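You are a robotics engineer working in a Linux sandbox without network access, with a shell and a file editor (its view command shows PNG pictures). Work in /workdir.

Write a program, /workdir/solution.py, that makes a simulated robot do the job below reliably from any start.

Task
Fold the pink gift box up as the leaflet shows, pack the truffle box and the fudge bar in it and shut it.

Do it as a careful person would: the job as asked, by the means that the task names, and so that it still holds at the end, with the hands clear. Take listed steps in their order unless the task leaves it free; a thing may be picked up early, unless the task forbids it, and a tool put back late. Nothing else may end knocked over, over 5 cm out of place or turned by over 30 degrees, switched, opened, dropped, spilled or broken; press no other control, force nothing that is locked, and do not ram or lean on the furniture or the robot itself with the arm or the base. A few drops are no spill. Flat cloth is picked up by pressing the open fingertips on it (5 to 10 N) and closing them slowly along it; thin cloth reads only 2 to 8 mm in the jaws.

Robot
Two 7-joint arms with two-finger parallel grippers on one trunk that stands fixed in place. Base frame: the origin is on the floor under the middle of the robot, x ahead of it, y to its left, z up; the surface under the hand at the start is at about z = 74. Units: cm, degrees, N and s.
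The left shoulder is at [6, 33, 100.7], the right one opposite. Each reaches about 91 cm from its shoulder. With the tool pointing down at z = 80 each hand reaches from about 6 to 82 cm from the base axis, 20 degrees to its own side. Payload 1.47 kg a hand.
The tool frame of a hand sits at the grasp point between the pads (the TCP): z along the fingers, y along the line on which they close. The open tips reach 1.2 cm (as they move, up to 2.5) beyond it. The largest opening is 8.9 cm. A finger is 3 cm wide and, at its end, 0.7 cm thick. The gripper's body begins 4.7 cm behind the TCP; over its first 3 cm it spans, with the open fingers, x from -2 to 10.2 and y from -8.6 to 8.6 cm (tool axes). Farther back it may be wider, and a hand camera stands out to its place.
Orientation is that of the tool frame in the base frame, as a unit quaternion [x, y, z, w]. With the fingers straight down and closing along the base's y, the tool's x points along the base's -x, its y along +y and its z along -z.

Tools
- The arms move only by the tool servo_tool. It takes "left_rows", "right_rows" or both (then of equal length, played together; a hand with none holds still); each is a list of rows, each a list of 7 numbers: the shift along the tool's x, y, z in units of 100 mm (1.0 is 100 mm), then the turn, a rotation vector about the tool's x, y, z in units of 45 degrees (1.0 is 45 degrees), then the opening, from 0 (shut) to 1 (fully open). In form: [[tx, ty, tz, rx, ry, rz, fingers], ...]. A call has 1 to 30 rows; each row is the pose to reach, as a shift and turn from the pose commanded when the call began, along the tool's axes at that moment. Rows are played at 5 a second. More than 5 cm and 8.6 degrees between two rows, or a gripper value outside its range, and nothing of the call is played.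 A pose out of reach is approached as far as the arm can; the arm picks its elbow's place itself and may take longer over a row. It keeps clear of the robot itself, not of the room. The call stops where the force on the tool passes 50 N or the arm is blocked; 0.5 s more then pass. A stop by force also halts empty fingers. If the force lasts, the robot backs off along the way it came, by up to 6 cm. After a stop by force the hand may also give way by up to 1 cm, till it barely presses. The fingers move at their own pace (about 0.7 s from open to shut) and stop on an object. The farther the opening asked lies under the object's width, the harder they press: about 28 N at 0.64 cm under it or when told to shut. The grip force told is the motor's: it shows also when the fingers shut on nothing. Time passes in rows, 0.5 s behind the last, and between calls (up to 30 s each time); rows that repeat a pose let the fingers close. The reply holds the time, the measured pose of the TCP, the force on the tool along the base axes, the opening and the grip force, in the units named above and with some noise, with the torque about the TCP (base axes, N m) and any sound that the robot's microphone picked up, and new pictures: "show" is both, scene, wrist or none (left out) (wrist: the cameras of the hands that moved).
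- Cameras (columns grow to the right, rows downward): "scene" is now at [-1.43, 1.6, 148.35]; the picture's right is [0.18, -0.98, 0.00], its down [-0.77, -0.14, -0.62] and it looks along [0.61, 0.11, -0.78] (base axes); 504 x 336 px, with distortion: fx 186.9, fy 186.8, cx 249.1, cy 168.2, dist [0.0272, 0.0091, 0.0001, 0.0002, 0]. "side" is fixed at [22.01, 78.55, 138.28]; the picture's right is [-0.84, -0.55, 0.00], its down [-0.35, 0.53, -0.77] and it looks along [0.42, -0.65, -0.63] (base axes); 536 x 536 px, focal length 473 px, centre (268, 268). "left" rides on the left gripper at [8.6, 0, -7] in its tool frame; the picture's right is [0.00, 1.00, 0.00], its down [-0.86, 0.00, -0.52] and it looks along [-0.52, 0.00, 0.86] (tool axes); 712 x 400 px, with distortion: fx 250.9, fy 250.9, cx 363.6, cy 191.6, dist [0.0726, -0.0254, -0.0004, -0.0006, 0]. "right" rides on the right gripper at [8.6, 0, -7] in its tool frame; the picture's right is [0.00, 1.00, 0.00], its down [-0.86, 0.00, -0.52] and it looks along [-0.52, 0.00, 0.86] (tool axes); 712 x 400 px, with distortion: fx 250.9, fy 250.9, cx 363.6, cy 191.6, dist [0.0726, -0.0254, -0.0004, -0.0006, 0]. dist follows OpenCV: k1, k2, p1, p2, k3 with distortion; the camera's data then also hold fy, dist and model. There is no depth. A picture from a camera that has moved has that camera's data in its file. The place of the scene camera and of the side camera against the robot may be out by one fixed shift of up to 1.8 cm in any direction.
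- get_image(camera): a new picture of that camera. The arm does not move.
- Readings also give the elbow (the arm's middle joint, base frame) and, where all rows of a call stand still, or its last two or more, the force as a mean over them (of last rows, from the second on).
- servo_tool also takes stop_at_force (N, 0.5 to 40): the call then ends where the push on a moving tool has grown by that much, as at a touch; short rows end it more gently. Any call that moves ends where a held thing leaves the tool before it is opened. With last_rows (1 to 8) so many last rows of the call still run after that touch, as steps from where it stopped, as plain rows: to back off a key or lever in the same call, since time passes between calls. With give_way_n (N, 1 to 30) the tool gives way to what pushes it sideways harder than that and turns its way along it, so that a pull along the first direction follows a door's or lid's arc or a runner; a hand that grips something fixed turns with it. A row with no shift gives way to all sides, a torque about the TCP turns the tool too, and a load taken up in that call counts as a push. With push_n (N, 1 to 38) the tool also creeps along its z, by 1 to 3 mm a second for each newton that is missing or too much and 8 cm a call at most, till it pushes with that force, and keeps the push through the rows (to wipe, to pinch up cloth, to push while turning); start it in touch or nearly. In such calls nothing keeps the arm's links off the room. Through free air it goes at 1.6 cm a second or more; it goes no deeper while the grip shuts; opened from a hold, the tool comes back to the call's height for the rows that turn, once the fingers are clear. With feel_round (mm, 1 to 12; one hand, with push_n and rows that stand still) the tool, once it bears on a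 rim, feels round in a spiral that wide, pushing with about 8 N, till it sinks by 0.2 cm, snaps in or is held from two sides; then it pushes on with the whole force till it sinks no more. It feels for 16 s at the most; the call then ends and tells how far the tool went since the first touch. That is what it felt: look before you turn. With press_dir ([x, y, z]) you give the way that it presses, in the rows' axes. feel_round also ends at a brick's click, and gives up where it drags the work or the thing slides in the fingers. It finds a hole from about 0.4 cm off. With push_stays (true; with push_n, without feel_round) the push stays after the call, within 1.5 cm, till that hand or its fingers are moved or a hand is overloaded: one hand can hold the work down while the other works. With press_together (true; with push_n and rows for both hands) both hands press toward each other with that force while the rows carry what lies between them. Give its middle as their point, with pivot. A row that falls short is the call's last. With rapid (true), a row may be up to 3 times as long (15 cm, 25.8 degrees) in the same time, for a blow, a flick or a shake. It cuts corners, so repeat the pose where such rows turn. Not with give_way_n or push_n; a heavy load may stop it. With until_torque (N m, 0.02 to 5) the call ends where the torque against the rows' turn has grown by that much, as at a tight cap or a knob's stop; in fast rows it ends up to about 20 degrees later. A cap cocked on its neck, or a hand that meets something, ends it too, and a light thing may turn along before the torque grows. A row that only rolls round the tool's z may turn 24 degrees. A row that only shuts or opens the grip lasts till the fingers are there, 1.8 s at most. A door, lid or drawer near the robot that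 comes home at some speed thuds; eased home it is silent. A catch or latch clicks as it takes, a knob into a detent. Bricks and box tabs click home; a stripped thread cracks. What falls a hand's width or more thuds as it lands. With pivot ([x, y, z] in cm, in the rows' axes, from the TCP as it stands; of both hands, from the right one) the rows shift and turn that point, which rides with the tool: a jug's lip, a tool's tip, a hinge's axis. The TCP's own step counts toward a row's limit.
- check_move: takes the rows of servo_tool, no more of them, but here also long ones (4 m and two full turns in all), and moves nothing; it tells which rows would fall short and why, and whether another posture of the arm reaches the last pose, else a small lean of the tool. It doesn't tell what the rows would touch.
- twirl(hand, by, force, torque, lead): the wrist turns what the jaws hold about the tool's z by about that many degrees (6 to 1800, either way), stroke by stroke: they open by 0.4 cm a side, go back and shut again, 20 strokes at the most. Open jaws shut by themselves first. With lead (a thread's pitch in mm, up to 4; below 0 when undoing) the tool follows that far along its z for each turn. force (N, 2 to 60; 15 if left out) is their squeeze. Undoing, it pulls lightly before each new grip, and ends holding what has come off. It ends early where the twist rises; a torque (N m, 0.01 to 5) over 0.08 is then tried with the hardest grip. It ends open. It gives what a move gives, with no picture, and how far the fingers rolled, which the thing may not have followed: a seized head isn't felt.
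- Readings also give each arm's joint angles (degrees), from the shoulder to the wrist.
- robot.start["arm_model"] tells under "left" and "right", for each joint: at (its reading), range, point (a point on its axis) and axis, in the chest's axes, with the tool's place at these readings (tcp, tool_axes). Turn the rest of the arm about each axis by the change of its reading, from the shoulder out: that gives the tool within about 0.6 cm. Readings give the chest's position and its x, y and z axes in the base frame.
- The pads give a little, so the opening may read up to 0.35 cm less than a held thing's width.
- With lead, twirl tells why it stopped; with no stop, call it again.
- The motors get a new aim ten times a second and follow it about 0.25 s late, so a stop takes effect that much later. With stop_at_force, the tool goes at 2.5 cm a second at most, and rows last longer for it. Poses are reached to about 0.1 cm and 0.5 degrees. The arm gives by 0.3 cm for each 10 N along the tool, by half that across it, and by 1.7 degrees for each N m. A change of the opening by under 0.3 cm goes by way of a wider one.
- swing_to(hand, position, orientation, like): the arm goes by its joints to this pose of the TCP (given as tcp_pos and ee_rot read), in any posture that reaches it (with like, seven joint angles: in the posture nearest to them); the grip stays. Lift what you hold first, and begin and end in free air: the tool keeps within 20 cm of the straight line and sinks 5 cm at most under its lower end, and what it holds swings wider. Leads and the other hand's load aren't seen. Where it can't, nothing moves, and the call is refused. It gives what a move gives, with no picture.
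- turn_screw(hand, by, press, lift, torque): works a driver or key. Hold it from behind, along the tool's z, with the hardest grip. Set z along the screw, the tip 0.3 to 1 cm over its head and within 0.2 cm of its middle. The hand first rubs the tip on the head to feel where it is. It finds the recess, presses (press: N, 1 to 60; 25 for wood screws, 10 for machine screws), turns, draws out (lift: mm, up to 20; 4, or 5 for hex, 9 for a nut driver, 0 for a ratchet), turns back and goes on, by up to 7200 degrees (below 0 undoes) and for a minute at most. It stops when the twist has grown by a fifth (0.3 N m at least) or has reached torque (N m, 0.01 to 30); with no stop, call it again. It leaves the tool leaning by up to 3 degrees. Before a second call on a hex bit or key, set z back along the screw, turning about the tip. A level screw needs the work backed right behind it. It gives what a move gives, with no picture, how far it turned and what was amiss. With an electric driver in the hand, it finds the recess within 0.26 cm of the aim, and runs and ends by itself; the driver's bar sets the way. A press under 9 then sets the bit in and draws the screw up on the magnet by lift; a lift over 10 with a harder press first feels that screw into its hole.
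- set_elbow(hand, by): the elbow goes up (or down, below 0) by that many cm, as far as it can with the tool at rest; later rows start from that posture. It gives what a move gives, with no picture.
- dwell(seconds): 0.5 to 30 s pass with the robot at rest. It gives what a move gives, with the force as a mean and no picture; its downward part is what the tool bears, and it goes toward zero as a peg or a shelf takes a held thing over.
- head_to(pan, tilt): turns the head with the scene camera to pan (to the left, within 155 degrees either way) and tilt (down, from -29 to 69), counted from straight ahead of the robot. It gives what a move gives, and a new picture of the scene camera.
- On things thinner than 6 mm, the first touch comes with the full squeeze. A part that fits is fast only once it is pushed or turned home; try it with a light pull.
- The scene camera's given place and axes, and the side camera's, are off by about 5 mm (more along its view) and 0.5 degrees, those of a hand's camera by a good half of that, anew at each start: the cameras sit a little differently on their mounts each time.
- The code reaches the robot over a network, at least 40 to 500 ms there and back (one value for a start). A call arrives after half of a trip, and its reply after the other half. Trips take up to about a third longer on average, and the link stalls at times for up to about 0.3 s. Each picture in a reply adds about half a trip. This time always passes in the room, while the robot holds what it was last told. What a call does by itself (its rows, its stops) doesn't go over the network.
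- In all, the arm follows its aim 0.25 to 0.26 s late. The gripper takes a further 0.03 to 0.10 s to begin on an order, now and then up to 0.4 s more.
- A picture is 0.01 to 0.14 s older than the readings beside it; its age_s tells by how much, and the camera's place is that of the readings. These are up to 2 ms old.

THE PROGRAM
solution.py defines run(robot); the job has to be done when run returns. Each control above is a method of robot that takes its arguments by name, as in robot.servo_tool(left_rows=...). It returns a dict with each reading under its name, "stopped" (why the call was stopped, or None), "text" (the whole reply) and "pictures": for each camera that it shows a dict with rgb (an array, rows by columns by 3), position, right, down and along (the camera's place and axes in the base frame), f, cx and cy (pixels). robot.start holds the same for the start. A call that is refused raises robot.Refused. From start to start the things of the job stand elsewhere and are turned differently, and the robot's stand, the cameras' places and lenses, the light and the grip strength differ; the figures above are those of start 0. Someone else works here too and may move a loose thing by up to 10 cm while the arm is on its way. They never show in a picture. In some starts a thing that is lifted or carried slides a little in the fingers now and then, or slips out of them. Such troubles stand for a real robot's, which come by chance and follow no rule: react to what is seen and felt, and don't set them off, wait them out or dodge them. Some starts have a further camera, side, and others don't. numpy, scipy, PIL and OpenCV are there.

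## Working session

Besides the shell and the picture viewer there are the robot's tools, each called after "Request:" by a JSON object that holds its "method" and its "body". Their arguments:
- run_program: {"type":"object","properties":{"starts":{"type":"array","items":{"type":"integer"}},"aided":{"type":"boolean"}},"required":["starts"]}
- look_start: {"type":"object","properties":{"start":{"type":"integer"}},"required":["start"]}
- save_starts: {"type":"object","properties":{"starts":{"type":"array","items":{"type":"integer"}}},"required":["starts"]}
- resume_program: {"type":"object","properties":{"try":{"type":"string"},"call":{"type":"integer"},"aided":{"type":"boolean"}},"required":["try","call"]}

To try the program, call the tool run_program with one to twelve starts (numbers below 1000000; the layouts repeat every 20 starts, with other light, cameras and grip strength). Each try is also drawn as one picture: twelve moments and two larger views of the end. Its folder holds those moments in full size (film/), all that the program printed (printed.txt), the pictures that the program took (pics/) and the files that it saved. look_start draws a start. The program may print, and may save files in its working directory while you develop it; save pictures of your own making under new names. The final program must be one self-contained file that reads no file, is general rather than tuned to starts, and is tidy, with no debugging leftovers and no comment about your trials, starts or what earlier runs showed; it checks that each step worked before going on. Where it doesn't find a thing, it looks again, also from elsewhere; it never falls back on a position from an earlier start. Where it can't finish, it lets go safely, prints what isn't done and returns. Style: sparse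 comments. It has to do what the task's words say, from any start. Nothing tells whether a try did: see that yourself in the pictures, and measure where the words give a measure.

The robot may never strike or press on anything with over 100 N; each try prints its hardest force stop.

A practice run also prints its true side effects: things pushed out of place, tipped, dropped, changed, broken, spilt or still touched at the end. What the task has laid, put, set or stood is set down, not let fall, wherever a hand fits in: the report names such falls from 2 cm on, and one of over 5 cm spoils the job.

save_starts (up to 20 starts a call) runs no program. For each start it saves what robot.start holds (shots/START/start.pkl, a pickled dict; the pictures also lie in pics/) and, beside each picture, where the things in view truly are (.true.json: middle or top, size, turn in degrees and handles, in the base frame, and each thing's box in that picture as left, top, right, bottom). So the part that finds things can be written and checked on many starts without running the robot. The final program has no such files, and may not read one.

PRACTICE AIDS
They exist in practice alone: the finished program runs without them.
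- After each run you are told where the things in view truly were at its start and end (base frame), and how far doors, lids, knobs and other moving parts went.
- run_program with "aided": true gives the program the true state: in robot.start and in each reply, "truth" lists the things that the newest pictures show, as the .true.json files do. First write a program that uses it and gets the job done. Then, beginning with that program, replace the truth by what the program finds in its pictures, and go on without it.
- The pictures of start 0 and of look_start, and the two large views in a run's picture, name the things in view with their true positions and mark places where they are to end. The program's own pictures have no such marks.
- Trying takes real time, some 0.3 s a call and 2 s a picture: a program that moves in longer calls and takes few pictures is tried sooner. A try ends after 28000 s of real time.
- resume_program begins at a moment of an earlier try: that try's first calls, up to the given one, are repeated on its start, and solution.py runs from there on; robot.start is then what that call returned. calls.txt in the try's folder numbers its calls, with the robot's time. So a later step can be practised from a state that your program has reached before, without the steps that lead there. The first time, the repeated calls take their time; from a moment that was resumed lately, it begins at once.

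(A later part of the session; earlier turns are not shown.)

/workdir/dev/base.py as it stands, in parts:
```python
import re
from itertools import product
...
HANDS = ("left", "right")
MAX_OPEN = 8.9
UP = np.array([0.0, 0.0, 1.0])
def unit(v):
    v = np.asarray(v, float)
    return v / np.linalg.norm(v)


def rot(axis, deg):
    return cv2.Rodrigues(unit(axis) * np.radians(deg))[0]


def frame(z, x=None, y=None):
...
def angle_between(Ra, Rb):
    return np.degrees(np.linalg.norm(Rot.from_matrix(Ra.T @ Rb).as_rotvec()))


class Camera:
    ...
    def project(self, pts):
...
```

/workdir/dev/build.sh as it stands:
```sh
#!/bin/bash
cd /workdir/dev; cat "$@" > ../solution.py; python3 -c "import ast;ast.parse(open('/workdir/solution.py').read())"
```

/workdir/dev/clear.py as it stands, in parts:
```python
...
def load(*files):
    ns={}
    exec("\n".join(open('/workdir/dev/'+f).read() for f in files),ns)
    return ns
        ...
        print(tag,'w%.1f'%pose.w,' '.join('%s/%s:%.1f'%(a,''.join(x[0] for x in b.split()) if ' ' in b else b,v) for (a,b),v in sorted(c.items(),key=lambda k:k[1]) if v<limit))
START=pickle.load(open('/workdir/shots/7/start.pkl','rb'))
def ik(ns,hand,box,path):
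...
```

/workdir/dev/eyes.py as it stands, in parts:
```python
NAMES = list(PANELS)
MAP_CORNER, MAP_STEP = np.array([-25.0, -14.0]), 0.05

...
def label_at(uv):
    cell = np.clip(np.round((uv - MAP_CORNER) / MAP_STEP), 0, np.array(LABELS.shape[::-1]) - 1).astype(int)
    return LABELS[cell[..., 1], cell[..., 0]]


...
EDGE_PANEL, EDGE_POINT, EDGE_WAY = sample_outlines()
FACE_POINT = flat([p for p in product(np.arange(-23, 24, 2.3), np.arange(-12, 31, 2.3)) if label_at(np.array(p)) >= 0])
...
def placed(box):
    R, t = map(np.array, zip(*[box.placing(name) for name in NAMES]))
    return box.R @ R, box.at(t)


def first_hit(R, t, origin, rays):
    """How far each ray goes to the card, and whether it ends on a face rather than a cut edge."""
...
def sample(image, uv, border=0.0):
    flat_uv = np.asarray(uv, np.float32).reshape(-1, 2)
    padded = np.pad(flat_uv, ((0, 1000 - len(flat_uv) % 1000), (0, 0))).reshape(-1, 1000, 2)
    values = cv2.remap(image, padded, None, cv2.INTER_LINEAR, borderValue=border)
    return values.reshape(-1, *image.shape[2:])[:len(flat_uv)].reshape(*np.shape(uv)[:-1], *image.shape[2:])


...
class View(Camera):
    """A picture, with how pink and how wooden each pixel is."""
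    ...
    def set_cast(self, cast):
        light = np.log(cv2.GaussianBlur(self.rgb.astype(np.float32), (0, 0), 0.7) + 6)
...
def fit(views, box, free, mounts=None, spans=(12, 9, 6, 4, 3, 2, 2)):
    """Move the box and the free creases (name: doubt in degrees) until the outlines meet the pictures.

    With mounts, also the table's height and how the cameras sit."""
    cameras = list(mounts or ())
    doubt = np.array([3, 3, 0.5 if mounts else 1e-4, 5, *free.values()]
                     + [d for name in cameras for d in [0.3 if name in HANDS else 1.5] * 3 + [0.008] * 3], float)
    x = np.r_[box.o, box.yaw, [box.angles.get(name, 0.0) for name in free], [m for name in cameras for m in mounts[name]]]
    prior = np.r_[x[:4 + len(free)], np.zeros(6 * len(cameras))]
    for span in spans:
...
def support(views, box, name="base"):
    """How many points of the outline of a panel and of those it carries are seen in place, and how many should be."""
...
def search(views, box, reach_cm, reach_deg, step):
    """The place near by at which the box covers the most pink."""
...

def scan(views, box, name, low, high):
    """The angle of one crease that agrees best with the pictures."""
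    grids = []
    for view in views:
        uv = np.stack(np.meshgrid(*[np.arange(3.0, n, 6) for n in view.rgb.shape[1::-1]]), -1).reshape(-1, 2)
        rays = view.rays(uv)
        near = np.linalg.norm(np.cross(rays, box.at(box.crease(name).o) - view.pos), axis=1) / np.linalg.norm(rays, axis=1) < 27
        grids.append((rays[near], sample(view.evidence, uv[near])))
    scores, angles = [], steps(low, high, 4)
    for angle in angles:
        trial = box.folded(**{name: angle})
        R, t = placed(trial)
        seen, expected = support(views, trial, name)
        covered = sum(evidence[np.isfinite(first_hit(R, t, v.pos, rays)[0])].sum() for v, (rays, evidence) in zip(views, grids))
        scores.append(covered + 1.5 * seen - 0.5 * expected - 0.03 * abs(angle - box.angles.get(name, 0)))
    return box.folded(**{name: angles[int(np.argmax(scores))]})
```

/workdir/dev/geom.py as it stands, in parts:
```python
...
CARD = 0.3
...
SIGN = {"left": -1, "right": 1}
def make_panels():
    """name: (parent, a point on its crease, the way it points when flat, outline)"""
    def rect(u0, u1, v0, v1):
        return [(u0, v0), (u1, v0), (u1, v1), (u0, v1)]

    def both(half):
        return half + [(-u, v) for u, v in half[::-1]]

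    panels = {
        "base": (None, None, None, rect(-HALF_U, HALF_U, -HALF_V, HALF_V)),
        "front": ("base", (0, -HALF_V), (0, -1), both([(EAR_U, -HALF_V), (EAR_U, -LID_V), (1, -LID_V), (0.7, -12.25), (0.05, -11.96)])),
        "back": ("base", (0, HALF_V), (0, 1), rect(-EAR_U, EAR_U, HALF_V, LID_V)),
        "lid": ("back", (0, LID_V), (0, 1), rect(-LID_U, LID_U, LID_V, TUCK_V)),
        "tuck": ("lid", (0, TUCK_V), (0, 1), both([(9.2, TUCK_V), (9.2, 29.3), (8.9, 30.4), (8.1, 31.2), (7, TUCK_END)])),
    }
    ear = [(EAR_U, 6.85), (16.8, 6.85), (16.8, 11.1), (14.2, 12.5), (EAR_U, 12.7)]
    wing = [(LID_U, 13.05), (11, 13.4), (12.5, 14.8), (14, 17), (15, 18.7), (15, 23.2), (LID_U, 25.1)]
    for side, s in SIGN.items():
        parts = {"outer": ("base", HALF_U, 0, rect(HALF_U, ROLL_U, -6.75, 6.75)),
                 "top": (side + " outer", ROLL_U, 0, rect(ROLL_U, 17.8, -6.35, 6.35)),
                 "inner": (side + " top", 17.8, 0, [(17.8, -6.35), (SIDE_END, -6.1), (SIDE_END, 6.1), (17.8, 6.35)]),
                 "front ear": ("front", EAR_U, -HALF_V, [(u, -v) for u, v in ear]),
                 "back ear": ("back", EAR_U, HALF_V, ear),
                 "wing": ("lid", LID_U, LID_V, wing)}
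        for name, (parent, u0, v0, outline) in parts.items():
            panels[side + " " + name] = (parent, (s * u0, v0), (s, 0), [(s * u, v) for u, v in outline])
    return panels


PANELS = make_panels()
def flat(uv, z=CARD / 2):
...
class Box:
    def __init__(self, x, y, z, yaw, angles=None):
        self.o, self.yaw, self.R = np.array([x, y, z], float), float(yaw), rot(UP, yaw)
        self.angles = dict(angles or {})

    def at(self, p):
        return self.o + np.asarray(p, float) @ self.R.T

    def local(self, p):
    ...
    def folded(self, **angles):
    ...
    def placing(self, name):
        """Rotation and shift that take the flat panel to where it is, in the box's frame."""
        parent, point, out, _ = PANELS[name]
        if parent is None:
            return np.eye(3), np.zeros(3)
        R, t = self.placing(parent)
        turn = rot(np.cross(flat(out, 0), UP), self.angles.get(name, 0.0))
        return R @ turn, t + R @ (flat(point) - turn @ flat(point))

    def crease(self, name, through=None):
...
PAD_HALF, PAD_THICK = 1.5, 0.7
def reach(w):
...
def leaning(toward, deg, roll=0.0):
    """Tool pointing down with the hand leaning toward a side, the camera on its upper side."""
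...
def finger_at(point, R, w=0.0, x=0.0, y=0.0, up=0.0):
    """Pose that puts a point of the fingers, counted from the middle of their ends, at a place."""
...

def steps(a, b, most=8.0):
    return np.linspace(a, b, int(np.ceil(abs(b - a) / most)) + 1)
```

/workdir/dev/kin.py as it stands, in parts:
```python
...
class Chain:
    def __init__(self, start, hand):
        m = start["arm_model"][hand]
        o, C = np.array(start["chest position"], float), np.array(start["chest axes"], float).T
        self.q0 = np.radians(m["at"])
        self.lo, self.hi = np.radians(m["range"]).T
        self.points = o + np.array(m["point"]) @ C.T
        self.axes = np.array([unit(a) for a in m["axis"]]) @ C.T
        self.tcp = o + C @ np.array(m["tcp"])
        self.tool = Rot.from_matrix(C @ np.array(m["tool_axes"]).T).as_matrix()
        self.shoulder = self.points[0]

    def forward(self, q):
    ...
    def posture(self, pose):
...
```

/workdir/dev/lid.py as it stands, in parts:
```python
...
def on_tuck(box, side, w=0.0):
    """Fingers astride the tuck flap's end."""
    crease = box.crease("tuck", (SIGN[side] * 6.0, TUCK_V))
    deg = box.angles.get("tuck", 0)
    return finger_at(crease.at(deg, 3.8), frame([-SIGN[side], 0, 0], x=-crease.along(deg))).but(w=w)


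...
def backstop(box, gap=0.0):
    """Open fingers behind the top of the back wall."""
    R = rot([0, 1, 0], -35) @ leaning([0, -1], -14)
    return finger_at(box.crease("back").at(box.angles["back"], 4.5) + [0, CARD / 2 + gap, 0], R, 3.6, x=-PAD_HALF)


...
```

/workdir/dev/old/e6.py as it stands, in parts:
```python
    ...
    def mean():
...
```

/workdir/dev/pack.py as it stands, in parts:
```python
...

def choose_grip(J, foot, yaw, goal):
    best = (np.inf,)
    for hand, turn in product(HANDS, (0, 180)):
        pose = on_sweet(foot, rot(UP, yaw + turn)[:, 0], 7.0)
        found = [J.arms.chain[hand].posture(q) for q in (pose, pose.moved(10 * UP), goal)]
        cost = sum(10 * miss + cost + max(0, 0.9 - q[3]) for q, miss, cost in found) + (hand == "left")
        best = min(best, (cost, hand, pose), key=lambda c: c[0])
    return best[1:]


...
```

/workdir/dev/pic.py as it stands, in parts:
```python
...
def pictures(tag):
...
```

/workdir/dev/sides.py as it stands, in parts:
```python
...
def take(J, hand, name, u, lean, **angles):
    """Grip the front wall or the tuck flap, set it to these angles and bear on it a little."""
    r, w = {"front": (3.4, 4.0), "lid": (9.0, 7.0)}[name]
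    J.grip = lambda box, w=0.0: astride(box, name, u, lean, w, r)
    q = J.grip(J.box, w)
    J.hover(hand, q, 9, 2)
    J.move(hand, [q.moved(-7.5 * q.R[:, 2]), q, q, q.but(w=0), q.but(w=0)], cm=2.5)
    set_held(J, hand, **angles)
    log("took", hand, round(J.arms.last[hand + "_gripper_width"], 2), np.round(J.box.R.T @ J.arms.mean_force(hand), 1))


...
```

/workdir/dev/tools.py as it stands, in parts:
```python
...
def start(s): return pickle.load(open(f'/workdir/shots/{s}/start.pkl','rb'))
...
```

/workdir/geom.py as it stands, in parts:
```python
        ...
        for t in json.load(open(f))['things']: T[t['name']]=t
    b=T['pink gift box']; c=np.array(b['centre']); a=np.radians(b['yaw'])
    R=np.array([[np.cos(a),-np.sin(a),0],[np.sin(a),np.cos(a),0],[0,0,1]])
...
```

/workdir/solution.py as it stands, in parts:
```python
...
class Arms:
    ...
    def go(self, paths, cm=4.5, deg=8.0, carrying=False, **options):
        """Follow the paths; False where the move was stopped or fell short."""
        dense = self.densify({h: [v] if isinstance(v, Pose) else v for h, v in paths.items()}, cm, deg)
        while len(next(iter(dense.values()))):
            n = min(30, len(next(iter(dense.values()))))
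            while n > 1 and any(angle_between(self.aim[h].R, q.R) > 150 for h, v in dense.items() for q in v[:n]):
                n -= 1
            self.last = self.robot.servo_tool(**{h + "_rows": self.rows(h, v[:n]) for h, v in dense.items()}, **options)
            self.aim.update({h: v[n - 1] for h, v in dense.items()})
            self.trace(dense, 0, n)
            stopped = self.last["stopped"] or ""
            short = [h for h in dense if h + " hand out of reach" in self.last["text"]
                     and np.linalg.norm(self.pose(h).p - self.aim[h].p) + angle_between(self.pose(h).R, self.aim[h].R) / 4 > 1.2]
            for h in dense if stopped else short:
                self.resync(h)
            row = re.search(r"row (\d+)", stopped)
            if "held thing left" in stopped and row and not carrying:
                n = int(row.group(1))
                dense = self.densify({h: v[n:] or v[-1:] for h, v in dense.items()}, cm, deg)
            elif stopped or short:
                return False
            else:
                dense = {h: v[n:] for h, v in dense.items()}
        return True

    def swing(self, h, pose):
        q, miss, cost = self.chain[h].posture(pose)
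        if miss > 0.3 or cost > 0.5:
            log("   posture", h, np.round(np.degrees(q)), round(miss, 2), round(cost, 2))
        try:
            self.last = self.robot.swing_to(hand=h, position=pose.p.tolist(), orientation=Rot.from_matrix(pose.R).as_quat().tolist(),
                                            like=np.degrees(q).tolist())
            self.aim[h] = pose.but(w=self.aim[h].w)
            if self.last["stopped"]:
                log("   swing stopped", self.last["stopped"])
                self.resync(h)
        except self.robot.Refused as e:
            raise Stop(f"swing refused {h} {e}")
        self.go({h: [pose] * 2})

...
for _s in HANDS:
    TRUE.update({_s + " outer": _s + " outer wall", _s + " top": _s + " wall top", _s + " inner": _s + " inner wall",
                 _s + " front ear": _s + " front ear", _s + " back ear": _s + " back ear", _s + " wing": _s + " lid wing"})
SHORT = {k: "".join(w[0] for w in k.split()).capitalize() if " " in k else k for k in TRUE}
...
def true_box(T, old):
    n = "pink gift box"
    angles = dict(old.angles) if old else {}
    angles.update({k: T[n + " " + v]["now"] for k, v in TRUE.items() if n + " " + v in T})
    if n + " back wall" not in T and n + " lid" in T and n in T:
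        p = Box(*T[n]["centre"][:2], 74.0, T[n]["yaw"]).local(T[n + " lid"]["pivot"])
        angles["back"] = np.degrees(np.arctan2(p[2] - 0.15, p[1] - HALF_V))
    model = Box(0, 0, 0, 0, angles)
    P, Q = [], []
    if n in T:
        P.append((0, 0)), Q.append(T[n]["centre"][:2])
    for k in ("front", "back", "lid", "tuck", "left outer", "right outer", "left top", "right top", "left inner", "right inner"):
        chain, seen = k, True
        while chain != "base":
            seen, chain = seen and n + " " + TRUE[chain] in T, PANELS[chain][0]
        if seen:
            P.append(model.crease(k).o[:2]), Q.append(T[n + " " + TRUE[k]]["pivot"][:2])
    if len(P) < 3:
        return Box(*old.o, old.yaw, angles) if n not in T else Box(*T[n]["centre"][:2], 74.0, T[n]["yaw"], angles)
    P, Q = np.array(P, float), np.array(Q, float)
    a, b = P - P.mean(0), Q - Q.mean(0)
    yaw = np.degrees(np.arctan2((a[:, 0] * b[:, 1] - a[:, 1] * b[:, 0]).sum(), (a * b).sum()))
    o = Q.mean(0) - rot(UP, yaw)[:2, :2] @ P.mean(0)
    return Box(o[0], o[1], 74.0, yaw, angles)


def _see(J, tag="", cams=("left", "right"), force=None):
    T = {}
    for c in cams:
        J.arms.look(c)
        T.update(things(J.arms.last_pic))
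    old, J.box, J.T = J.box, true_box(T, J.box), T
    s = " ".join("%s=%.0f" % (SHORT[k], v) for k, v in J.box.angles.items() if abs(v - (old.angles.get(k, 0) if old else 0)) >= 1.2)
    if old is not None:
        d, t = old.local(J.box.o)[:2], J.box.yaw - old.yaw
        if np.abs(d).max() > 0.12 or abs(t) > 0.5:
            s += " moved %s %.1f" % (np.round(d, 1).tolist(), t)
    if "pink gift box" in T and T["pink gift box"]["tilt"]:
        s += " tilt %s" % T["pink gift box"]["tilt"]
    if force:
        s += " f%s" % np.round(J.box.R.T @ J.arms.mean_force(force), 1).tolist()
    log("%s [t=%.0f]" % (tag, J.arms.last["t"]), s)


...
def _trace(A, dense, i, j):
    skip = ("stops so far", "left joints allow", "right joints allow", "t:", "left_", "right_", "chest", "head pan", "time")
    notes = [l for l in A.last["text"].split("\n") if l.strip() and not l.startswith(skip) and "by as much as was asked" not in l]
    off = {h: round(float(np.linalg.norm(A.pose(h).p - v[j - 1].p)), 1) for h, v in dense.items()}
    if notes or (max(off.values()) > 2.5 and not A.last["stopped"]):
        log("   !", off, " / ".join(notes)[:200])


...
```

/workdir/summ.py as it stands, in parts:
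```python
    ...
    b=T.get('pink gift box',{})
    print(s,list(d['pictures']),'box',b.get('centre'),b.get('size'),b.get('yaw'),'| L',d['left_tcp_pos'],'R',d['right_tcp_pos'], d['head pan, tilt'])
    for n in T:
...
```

```bash
cd /workdir/dev; python3 - <<'EOF'
s=open('eyes.py').read()
old=s[s.index('def scan('):]
new='''class Judge:
    """Scores guesses about the box by the pink and the wood that they cover, and by the outlines found."""

    def __init__(self, views, box):
        self.views, self.grids = views, []
        for view in views:
            uv = np.stack(np.meshgrid(*[np.arange(3.0, n, 6) for n in view.rgb.shape[1::-1]]), -1).reshape(-1, 2)
            rays = view.rays(uv)
            near = np.linalg.norm(np.cross(rays, box.at([0, 6, 3]) - view.pos), axis=1) / np.linalg.norm(rays, axis=1) < 29
            self.grids.append((view.pos, rays[near], *(sample(image, uv[near]) for image in (view.evidence, view.pink, view.wood))))

    def covered(self, box):
        R, t = placed(box)
        hits = [np.isfinite(first_hit(R, t, origin, rays)[0]) for origin, rays, *_ in self.grids]
        return np.sum([[values[hit].sum() for values in grid[2:]] for hit, grid in zip(hits, self.grids)], 0)

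    def score(self, box, name="base"):
        seen, expected = support(self.views, box, name)
        return self.covered(box)[0] + 1.5 * seen - 0.5 * expected

    def trusts(self, box):
        _, pink, wood = self.covered(box)
        seen, expected = support(self.views, box)
        return wood < 0.04 * pink and seen > max(40, 0.25 * expected)

    def scan(self, box, name):
        trials = [box.folded(**{name: angle}) for angle in steps(*SWEEP[name.split()[-1]], 5)]
        return max(trials, key=lambda b: self.score(b, name) - 0.05 * abs(b.angles[name] - box.angles.get(name, 0)))
'''
s=s.replace(old,new).replace('''MAP_CORNER, MAP''','''SWEEP = {"front": (0, 100), "back": (0, 95), "ear": (-60, 100), "outer": (0, 95), "top": (0, 90), "inner": (0, 100),
         "lid": (-5, 90), "tuck": (0, 105), "wing": (0, 95)}
MAP_CORNER, MAP''')
open('eyes.py','w').write(s)
s=open('geom.py').read()
s=s.replace('''        self.angles = dict(angles or {})
''','''        self.angles = dict(angles or {})

    def __getitem__(self, name):
        return self.angles.get(name, 0.0)
''').replace('self.angles.get(name, 0.0))\n        return R @ turn','self[name])\n        return R @ turn')
s=s.replace('''def steps(a, b''','''def wrapped(deg):
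    return (deg + 180) % 360 - 180


def steps(a, b''')
open('geom.py','w').write(s)
EOF
cat > table.py <<'EOF'


CARD_TONE = (0.34, 0.0)
GRID = np.stack(np.meshgrid(np.arange(0.0, 120), np.arange(-70.0, 110), indexing="ij"), -1)


def disc(size):
    return cv2.getStructuringElement(cv2.MORPH_ELLIPSE, (size, size))


def find_box(views, like):
    """The box, wherever the most pink lies on the table."""
    cells = flat(GRID, like.o[2])
    pink = np.sum([sample(view.evidence, view.project(cells)) for view in views], 0)
    x, y = GRID[np.unravel_index(cv2.GaussianBlur(np.maximum(pink, 0), (0, 0), 10).argmax(), pink.shape)]
    rough = search(views, Box(x, y, like.o[2], 0, like.angles), 18, 180, 3)
    return fit(views, search(views, rough, 4, 12, 1), {})


def colour_cast(views, blank):
    """How far the card's colour in these pictures is from its own."""
    tones = np.concatenate([sample(np.dstack([v.red, v.blue, v.pink]), v.project(blank.at(FACE_POINT))) for v in views])
    tones = tones[tones[:, 2] > 0.6, :2]
    return np.median(tones, 0) - CARD_TONE if len(tones) > 30 else np.zeros(2)


def distances(free):
    free = np.uint8(free)
    return cv2.distanceTransform(free, cv2.DIST_L2, 5) - cv2.distanceTransform(1 - free, cv2.DIST_L2, 5)


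class Stage:
    """What some of the work asks of the box's place: poses of the hands, and points that must be on the table."""

    def __init__(self, liked, turns, shape, poses, footing):
        self.liked, self.turns, self.poses, self.footing = liked, turns, poses, flat(footing)
        R, t = placed(shape)
        self.rim = (np.einsum("nij,nj->ni", R[EDGE_PANEL], EDGE_POINT) + t[EDGE_PANEL])[::6]


class Table:
    """The near edge, and how far each place is from anything that is not bare wood."""

    def __init__(self, views, blank, chains):
        self.z, self.chains = blank.o[2], chains
        cells = flat(GRID, self.z)
        steep = [np.linalg.norm(cells - view.pos, axis=-1) < 2.2 * (view.pos[2] - self.z) for view in views]
        bare = np.max([sample(view.wood, view.project(cells)) * near for view, near in zip(views, steep)], 0) > 0.5
        under = cv2.dilate(np.uint8(label_at(blank.local(cells)[..., :2]) >= 0), disc(3))
        bare = cv2.morphologyEx(np.uint8(bare) | under, cv2.MORPH_CLOSE, disc(3))
        parts = cv2.connectedComponents(cv2.morphologyEx(bare, cv2.MORPH_OPEN, disc(9)))[1]
        self.free = parts == np.bincount(parts[under > 0]).argmax()
        self.edge = float(np.median(self.free.argmax(0)[self.free.any(0)])) + 1
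        # Only the leaflet, at the back of the table, stands higher than the sweets on their slab.
        self.low, self.high = (distances(self.free | (GRID[..., 0] < self.edge + depth)) for depth in (3, 48))

    def room(self, points):
        cells = (points[..., :2] - GRID[0, 0])[..., ::-1]
        return np.where(points[..., 2] < self.z + 6, sample(self.low, cells, -9.0), sample(self.high, cells, -9.0)).min(-1)

    def cost(self, stage, spots, yaw):
        def at(points):
            return spots[:, None] + np.asarray(points) @ rot(UP, yaw).T

        lack = 2 * np.maximum(0, 2.5 - self.room(at(stage.rim)))
        lack += 4 * np.maximum(0, self.edge + 2 - at(stage.footing)[..., 0].min(1))
        for hand, q in stage.poses:
            z = q.R[:, 2]
            fingers = at([q.p + 2 * z + s * (q.w / 2 + 1) * q.R[:, 1] for s in (-1, 1)])
            lack += np.maximum(0, 3.5 - self.room(fingers)) + np.maximum(0, 9 - self.room(at([q.p - 12 * z, q.p - 25 * z]))) / 2
            lack += self.chains[hand].strain(at([q.p])[:, 0], rot(UP, yaw) @ z)
        return lack + 0.05 * np.linalg.norm(spots[:, :2] - stage.liked[:2], axis=1) + 0.04 * abs(wrapped(yaw - stage.liked[2]))

    def best_place(self, stage, box):
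        """The best place for the work, and how much worse the box stands now."""
        spots = flat(list(product(np.arange(34.0, 72), np.arange(0.0, 48))), self.z)
        costs = np.array([self.cost(stage, spots, yaw) for yaw in stage.turns])
        i, j = np.unravel_index(costs.argmin(), costs.shape)
        askew = max(0, min(abs(wrapped(box.yaw - yaw)) for yaw in stage.turns) - 7)
        return Box(*spots[j], stage.turns[i], box.angles), self.cost(stage, box.o[None], box.yaw)[0] + askew - costs.min()
EOF
cat >> kin.py <<'EOF'

    def strain(self, points, along):
        """By how much the wrist is too far out or too near the robot, with the tool at these points."""
        wrist = points - 24.7 * along
        d = wrist - self.shoulder
        far = np.hypot(d @ along, np.linalg.norm(np.cross(d, along), axis=-1) - 7.6)
        near = np.minimum(np.linalg.norm(d[:, :2], axis=1), wrist[:, 0] + 2)
        return np.maximum(0, far - 58) ** 2 / 8 + np.maximum(0, 27 - near) / 2
EOF
cat > motion.py <<'EOF'


class Stop(Exception):
    pass


class Pose:
    def __init__(self, p, R, w):
        self.p, self.R, self.w = np.array(p, float), np.array(R, float), float(w)

    def but(self, p=None, R=None, w=None):
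        return Pose(self.p if p is None else p, self.R if R is None else R, self.w if w is None else w)

    def moved(self, d):
        return self.but(p=self.p + np.asarray(d, float))

    def back(self, cm):
        return self.moved(-cm * self.R[:, 2])

    def towards(self, other, s):
        turn = Rot.from_matrix(self.R.T @ other.R).as_rotvec()
        return Pose(self.p + s * (other.p - self.p), self.R @ Rot.from_rotvec(s * turn).as_matrix(),
                    self.w + s * (other.w - self.w))


class Arms:
    def __init__(self, robot):
        self.robot, self.last, self.clicks = robot, robot.start, 0
        self.chain = {h: Chain(robot.start, h) for h in HANDS}
        self.aim = {h: self.pose(h) for h in HANDS}

    def pose(self, h):
        r = self.last
        return Pose(r[h + "_tcp_pos"], Rot.from_quat(r[h + "_ee_rot"]).as_matrix(), r[h + "_gripper_width"])

    def width(self, h):
        return self.last[h + "_gripper_width"]

    def force(self, h):
        return np.array(self.last.get(h + "_mean force", self.last[h + "_wrist_force"]), float)

    def joints(self, h):
        return np.array(self.last[h + "_joint angles"], float)

    def resync(self, h):
        self.aim[h] = self.pose(h).but(w=self.aim[h].w)

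    def rows(self, h, poses):
        a = self.aim[h]
        return [[*map(float, a.R.T @ (q.p - a.p) / 10),
                 *map(float, np.degrees(Rot.from_matrix(a.R.T @ q.R).as_rotvec()) / 45),
                 float(np.clip(q.w / MAX_OPEN, 0, 1))] for q in poses]

    def densify(self, paths, cm, deg):
        n = max(len(v) for v in paths.values())
        paths = {h: list(v) + [v[-1]] * (n - len(v)) for h, v in paths.items()}
        out = {h: [] for h in paths}
        prev = {h: self.aim[h] for h in paths}
        for i in range(n):
            parts = max(max(np.linalg.norm(v[i].p - prev[h].p) / cm, angle_between(prev[h].R, v[i].R) / deg)
                        for h, v in paths.items())
            parts = max(1, int(np.ceil(parts - 1e-6)))
            for h, v in paths.items():
                out[h] += [prev[h].towards(v[i], (k + 1) / parts) for k in range(parts)]
                prev[h] = v[i]
        return out

    def play(self, paths, **options):
        self.last = self.robot.servo_tool(**{h + "_rows": self.rows(h, v) for h, v in paths.items()}, **options)
        self.aim.update({h: v[-1] for h, v in paths.items()})
        self.clicks += str(self.last.get("heard", "")).count("click")

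    def go(self, paths, cm=4.5, deg=8.0, carrying=False, **options):
        """Follow the paths; False where the move was stopped or fell short."""
        dense = self.densify({h: [v] if isinstance(v, Pose) else v for h, v in paths.items()}, cm, deg)
        while len(next(iter(dense.values()))):
            n = min(30, len(next(iter(dense.values()))))
            while n > 1 and any(angle_between(self.aim[h].R, q.R) > 150 for h, v in dense.items() for q in v[:n]):
                n -= 1
            self.play({h: v[:n] for h, v in dense.items()}, **options)
            stopped = self.last["stopped"] or ""
            short = [h for h in dense if h + " hand out of reach" in self.last["text"]
                     and np.linalg.norm(self.pose(h).p - self.aim[h].p) + angle_between(self.pose(h).R, self.aim[h].R) / 4 > 1.2]
            for h in dense if stopped else short:
                self.resync(h)
            row = re.search(r"row (\d+)", stopped)
            if "held thing left" in stopped and row and not carrying:
                n = int(row.group(1))
                dense = self.densify({h: v[n:] or v[-1:] for h, v in dense.items()}, cm, deg)
            elif stopped or short:
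                return False
            else:
                dense = {h: v[n:] for h, v in dense.items()}
        return True

    def must(self, paths, **options):
        if not self.go(paths, **options):
            raise Stop(f"the {' or '.join(paths)} hand was held up")

    def swing(self, h, pose):
        like = np.degrees(self.chain[h].posture(pose)[0])
        try:
            self.last = self.robot.swing_to(hand=h, position=pose.p.tolist(), orientation=Rot.from_matrix(pose.R).as_quat().tolist(),
                                            like=like.tolist())
        except self.robot.Refused as reason:
            raise Stop(f"the {h} arm found no way ({reason})")
        self.aim[h] = pose.but(w=self.aim[h].w)
        if self.last["stopped"]:
            self.resync(h)
        self.must({h: [pose] * 2})

    def travel(self, h, pose):
        """Through free air: straight where the arm's posture stays much the same, else by its joints."""
        if not self.awkward(h, pose) and self.go({h: [pose] * 2}, cm=4.8, deg=8.4) and not self.awkward(h, pose, 35):
            return
        self.swing(h, pose)

    def awkward(self, h, pose, most=110):
        return np.abs(np.degrees(self.chain[h].posture(pose)[0]) - self.joints(h)).max() > most
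EOF
cat > work.py <<'EOF'


JOINT_GIVE = np.array([3e-6, 2e-5, 8e-6, 8e-6, 5e-5, 3e-5, 5e-5])
OTHER = {"left": "right", "right": "left"}
MIDDLE = np.array([0.0, 5.5, 0.0])
TABLE_HEIGHT = 74.0


class Job:
    """The arms, the cameras and what is known of the box. Poses given to its methods are in the box's frame."""

    def __init__(self, robot):
        self.robot, self.arms = robot, Arms(robot)
        self.mounts = {name: np.zeros(6) for name in (*HANDS, "scene")}
        self.casts = {name: np.zeros(2) for name in self.mounts}
        self.box, self.table, self.settled = None, None, set()

    def view(self, name):
        return View(name, self.robot.get_image(camera=name)["pictures"][name], self.mounts[name], self.casts[name])

    def refit(self, views, box):
        return fit(views, box, {name: 4.0 for name in box.angles if name not in self.settled})

    def read(self, views, box, changed, guesses):
        judge = Judge(views, box)
        box = max((self.refit(views, box.folded(**changed).folded(**guess)) for guess in guesses), key=judge.score)
        if changed:
            scanned = box
            for name in changed:
                scanned = judge.scan(scanned, name)
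            box = max(box, self.refit(views, scanned), key=judge.score)
        return box, judge.trusts(box)

    def see(self, changed={}, guesses=({},), cameras=HANDS, reach=(12, 24)):
        """Find the box anew, with the creases that were changed; returns how far it had moved."""
        old, views = self.box, [self.view(name) for name in cameras]
        box, sure = self.read(views, old, changed, guesses)
        if not sure:
            views += [self.view(name) for name in self.mounts if name not in cameras]
            judge = Judge(views, old)
            found = self.read(views, search(views, old.folded(**changed), *reach, 1.5), changed, guesses)[0]
            box = max(box, found, key=judge.score)
            if not judge.trusts(box):
                box = max(box, self.read(views, find_box(views, box), changed, guesses)[0], key=judge.score)
                if support(views, box)[0] < 60:
                    raise Stop("the box is not to be seen")
        self.box = box
        return np.linalg.norm(box.o - old.o) + abs(wrapped(box.yaw - old.yaw)) / 4

    def move(self, hand, path, **options):
        self.move_both({hand: [path] if isinstance(path, Pose) else path}, **options)

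    def move_both(self, paths, **options):
        self.arms.must({hand: [self.box.pose(q) for q in path] for hand, path in paths.items()}, **options)

    def here(self, hand):
        aim = self.arms.aim[hand]
        return Pose(self.box.local(aim.p), self.box.R.T @ aim.R, aim.w)

    def approach(self, aim, back=6.0, up=5.0):
        """Hover short of the poses that aim gives for the box, until the box is seen to stay where it is."""
        for _ in range(3):
            for hand, pose in aim(self.box).items():
                self.move(hand, [pose.back(back).moved(up * UP)] * 2, cm=4.8, deg=8.4)
            if self.see() < 1.5:
                return aim(self.box)
        raise Stop("the box does not stay in its place")

    def lookout(self, hand):
        """A pose on the hand's own side, clear of the box, from which its camera sees the box."""
        side = -SIGN[hand]
        x, y, z = self.box.o
        return Pose([np.clip(x - 4, 36, 52), y + 26 * side, z + 22], leaning([0, side], 55), MAX_OPEN)

    def park(self, hand, back=6.0, up=5.0):
        q, goal = self.arms.aim[hand].back(back), self.lookout(hand)
        end = goal if angle_between(q.R, goal.R) < 68 else goal.but(R=q.R)
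        self.arms.go({hand: [q, q.moved(up * UP), end, end]}, cm=4.8, deg=8.4)
        if np.linalg.norm(self.arms.aim[hand].p - goal.p) > 12:
            raise Stop(f"the {hand} hand could not be drawn back")
        if angle_between(self.arms.aim[hand].R, goal.R) > 1 or self.arms.awkward(hand, goal, 35):
            self.arms.swing(hand, goal)

    def give(self, hand):
        jacobian = self.arms.chain[hand].forward(np.radians(self.arms.joints(hand)))[2][:3]
        return (jacobian * JOINT_GIVE) @ jacobian.T

    def press(self, hands, force):
        """Bear straight down, making up for the way the arms give."""
        arms, felt = self.arms, {h: np.zeros(3) for h in hands}
        for _ in range(4):
            arms.must({h: [arms.aim[h].moved(-0.85 * self.give(h) @ (force * UP - felt[h]))] * 5 for h in hands})
            felt = {h: arms.force(h) for h in hands}
            if all(abs(f[2] - force) < 0.15 * force + 0.5 and np.linalg.norm(f[:2]) < 0.1 * force + 0.7 for f in felt.values()):
                break

    @contextmanager
    def holding_down(self, hand, pose, force=18.0):
        self.move(hand, [pose.moved([0, 0, 1.5]), pose.moved([0, 0, 0.4]), pose, pose])
        rest = self.arms.aim[hand]
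        self.press([hand], force)
        yield
        self.arms.must({hand: [rest, rest, rest.moved(0.5 * UP), rest.moved(2 * UP)]})


def survey(job):
    """Find the blank, learn from it how the cameras sit, and map the table."""
    arms = job.arms
    views = [View(name, picture) for name, picture in job.robot.start["pictures"].items() if name in job.mounts]
    job.box = find_box(views, Box(0, 0, TABLE_HEIGHT, 0))
    for dx, dy, height, toward, lean in ((-8, 15, 18, (1, 0.2), 0), (-4, 26, 21, (0, 1), 55), (0, 15, 16, (-1, 0.6), 20)):
        poses = {}
        for hand in HANDS:
            side, shoulder = -SIGN[hand], arms.chain[hand].shoulder
            out = (job.box.at(MIDDLE) + [dx, side * dy, 0] - shoulder) * [1, 1, 0]
            p = shoulder * [1, 1, 0] + unit(out) * np.clip(np.linalg.norm(out), 38, 62) + (TABLE_HEIGHT + height) * UP
            poses[hand] = [Pose(p, leaning([toward[0], side * toward[1]], lean), MAX_OPEN)] * 4
        arms.go(poses, cm=4.8, deg=8.4)
        views += [job.view(name) for name in (job.mounts if lean > 30 else HANDS)]
    job.box = find_box(views, job.box)
    for name in job.mounts:
        own = [view for view in views if view.name == name]
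        job.casts[name] = colour_cast(own, job.box)
        for view in own:
            view.set_cast(job.casts[name])
    job.box = fit(views, job.box, {}, job.mounts, (9, 6, 4, 3, 2, 2, 2, 2))
    if not Judge(views, job.box).trusts(job.box):
        raise Stop("the flat box was not found")
    job.table = Table(views, job.box, arms.chain)
    return views
EOF
sed -i 's/^import re$/import re\nfrom contextlib import contextmanager/' base.py
cat > aid.py <<'EOF'


import pickle, os, time, glob
TRUE = {"front": "front wall", "back": "back wall", "lid": "lid", "tuck": "tuck flap"}
for _s in HANDS:
    TRUE.update({_s + " outer": _s + " outer wall", _s + " top": _s + " wall top", _s + " inner": _s + " inner wall",
                 _s + " front ear": _s + " front ear", _s + " back ear": _s + " back ear", _s + " wing": _s + " lid wing"})
SHORT = {k: "".join(w[0] for w in k.split()).capitalize() if " " in k else k for k in TRUE}
np.set_printoptions(precision=2, suppress=True, linewidth=200)


def log(*a):
    with open("log.txt", "a") as f:
        print(*a, file=f)


def things(r):
    t = r.get("truth") or []
    if isinstance(t, dict):
        t = t["things"]
    return {x["name"]: x for x in t}


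def true_box(T, old):
    n = "pink gift box"
    angles = {k: T[n + " " + v]["now"] for k, v in TRUE.items() if n + " " + v in T}
    model = Box(0, 0, 0, 0, {**old.angles, **angles})
    P, Q = [], []
    if n in T:
        P.append((0, 0)), Q.append(T[n]["centre"][:2])
    for k in ("front", "back", "lid", "tuck", "left outer", "right outer", "left top", "right top", "left inner", "right inner"):
        chain, seen = k, True
        while chain != "base":
            seen, chain = seen and n + " " + TRUE[chain] in T, PANELS[chain][0]
        if seen:
            P.append(model.crease(k).o[:2]), Q.append(T[n + " " + TRUE[k]]["pivot"][:2])
    if len(P) < 3:
        return Box(*old.o, old.yaw, angles) if n not in T else Box(*T[n]["centre"][:2], 74.0, T[n]["yaw"], angles)
    P, Q = np.array(P, float), np.array(Q, float)
    a, b = P - P.mean(0), Q - Q.mean(0)
    yaw = np.degrees(np.arctan2((a[:, 0] * b[:, 1] - a[:, 1] * b[:, 0]).sum(), (a * b).sum()))
    o = Q.mean(0) - rot(UP, yaw)[:2, :2] @ P.mean(0)
    return Box(o[0], o[1], 74.0, yaw, angles)


class Spy:
    """Counts calls and keeps the truth of the pictures."""

    def __init__(self, robot, calls=0):
        self._robot, self.calls, self.T, self.t = robot, calls, things(robot.start), robot.start["t"]
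        self.start, self.Refused = robot.start, robot.Refused
        if "arm_model" not in self.start:
            self.start = {**self.start, "arm_model": pickle.load(open("/workdir/shots/7/start.pkl", "rb"))["arm_model"]}

    def __getattr__(self, name):
        def call(**k):
            self.calls += 1
            try:
                r = getattr(self._robot, name)(**k)
            except self.Refused as e:
                log("   refused", name, str(e)[:200])
                raise
            self.t = r.get("t", self.t)
            if r.get("pictures"):
                self.T.update(things(r))
            else:
                self.T = {}
            if name == "swing_to":
                log("   swing", k["hand"], np.round(k["like"]).astype(int).tolist(), r["stopped"] or "")
            if name == "servo_tool":
                skip = ("stops so far", "left joints allow", "right joints allow", "t:", "left_", "right_", "chest", "head pan", "time")
                notes = [l for l in r["text"].split("\n") if l.strip() and not l.startswith(skip) and "by as much as was asked" not in l]
                if notes:
                    log("   ! [%d]" % self.calls, " / ".join(notes).replace("; the commanded pose is now the measured one", "").replace("approached as far as the arm can", "")[:170])
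            return r
        return call


def compare(job, old, tag):
    T, box = job.robot.T, job.box
    s = " ".join("%s=%.0f" % (SHORT[k], v) for k, v in box.angles.items() if old is None or abs(v - old[k]) >= 2.5)
    if old is not None:
        d, t = old.local(box.o)[:2], wrapped(box.yaw - old.yaw)
        if np.abs(d).max() > 0.3 or abs(t) > 1:
            s += " moved %s %.1f" % (np.round(d, 1).tolist(), t)
    true = true_box(T, box)
    d, t = true.local(box.o), wrapped(box.yaw - true.yaw)
    e = " ".join("%s%+.0f" % (SHORT[k], box[k] - v) for k, v in true.angles.items() if abs(box[k] - v) > 3.5)
    if "pink gift box" in T and T["pink gift box"]["tilt"] > 1:
        e += " TILT %s" % T["pink gift box"]["tilt"]
    log("  %s [%d t=%.0f]" % (tag, job.robot.calls, job.robot.t), s, "| err %.2f %.2f %.1f" % (d[0], d[1], t), e)
    return true


_see, _read, _view = Job.see, Job.read, Job.view
RECORD = []


def see(job, *a, **k):
    old, job.shots, job.notes = job.box, [], []
    try:
        return _see(job, *a, **k)
    finally:
        true = compare(job, old, sys._getframe(1).f_code.co_name + " " + " ".join(job.notes))
        RECORD.append(dict(call=job.robot.calls, old=(old.o, old.yaw, old.angles), args=(a, k), shots=job.shots, true=(true.o, true.yaw, true.angles),
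                           got=(job.box.o, job.box.yaw, job.box.angles), mounts=job.mounts, casts=job.casts, settled=set(job.settled), T=dict(job.robot.T)))
        pickle.dump(RECORD, open("sees.pkl", "wb"))


def read(job, views, *a):
    box, sure = _read(job, views, *a)
    _, pink, wood = Judge(views, box).covered(box)
    seen, expected = support(views, box)
    job.notes.append("%d/%d w%.0f%s" % (seen, expected, 1000 * wood / max(pink, 1), "" if sure else "?"))
    return box, sure


def view(job, name):
    v = _view(job, name)
    job.shots.append((name, job.robot.calls, v.told[0]))
    return v


import sys
Job.see, Job.read, Job.view, Job.shots = see, read, view, []
EOF
cat > x1.py <<'EOF'


def run(robot):
    job = Job(Spy(robot))
    t = time.process_time()
    try:
        views = survey(job)
    except Stop as e:
        return log("STOP", e)
    compare(job, None, "survey %.1fs z=%.2f edge %.0f" % (time.process_time() - t, job.box.o[2], job.table.edge))
    log(job.mounts, job.casts, [np.round(job.arms.joints(h)).astype(int).tolist() for h in HANDS])
    pickle.dump(dict(mounts=job.mounts, casts=job.casts, box=(job.box.o, job.box.yaw), free=job.table.free, edge=job.table.edge), open("survey.pkl", "wb"))
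    T = things(robot.start)
    z = []
    for hand in HANDS:
        q = job.box.at(MIDDLE) + [0, -4 * SIGN[hand], CARD]
        q = finger_at(q, leaning([-0.5, -SIGN[hand]], 28), x=-PAD_HALF)
        job.arms.go({hand: [q.moved(8 * UP), q.moved(UP), q]})
        job.press([hand], 10)
        m = job.arms.pose(hand)
        z.append((round((m.p + m.R @ [-PAD_HALF, 0, reach(0)])[2] - CARD, 3), round(job.arms.force(hand)[2], 1)))
        job.arms.go({hand: q.moved([0, -12 * SIGN[hand], 14])})
    log("touch", z)
    for n in ("truffle box", "fudge bar"):
        c, yaw = np.array(T[n]["centre"]), T[n]["yaw"]
        try:
            hand, pose = choose_grip(job, c - 0.9 * UP, yaw, job.box.pose(Pose([0, 0, 0], leaning([0, -1], 0), 0)).but(p=[47, 20, 78], R=leaning([-1, 0], 28)))
            job.arms.swing(hand, pose.moved(12 * UP))
            job.view(hand)
            log(n, hand, c, yaw)
        except Stop as e:
            log("STOP", e)
EOF
sed -i 's/J\.arms/job.arms/; s/def choose_grip(J/def choose_grip(job/' pack.py
./build.sh base.py kin.py motion.py geom.py eyes.py table.py work.py pack.py aid.py x1.py
```

```text
(no output)
```

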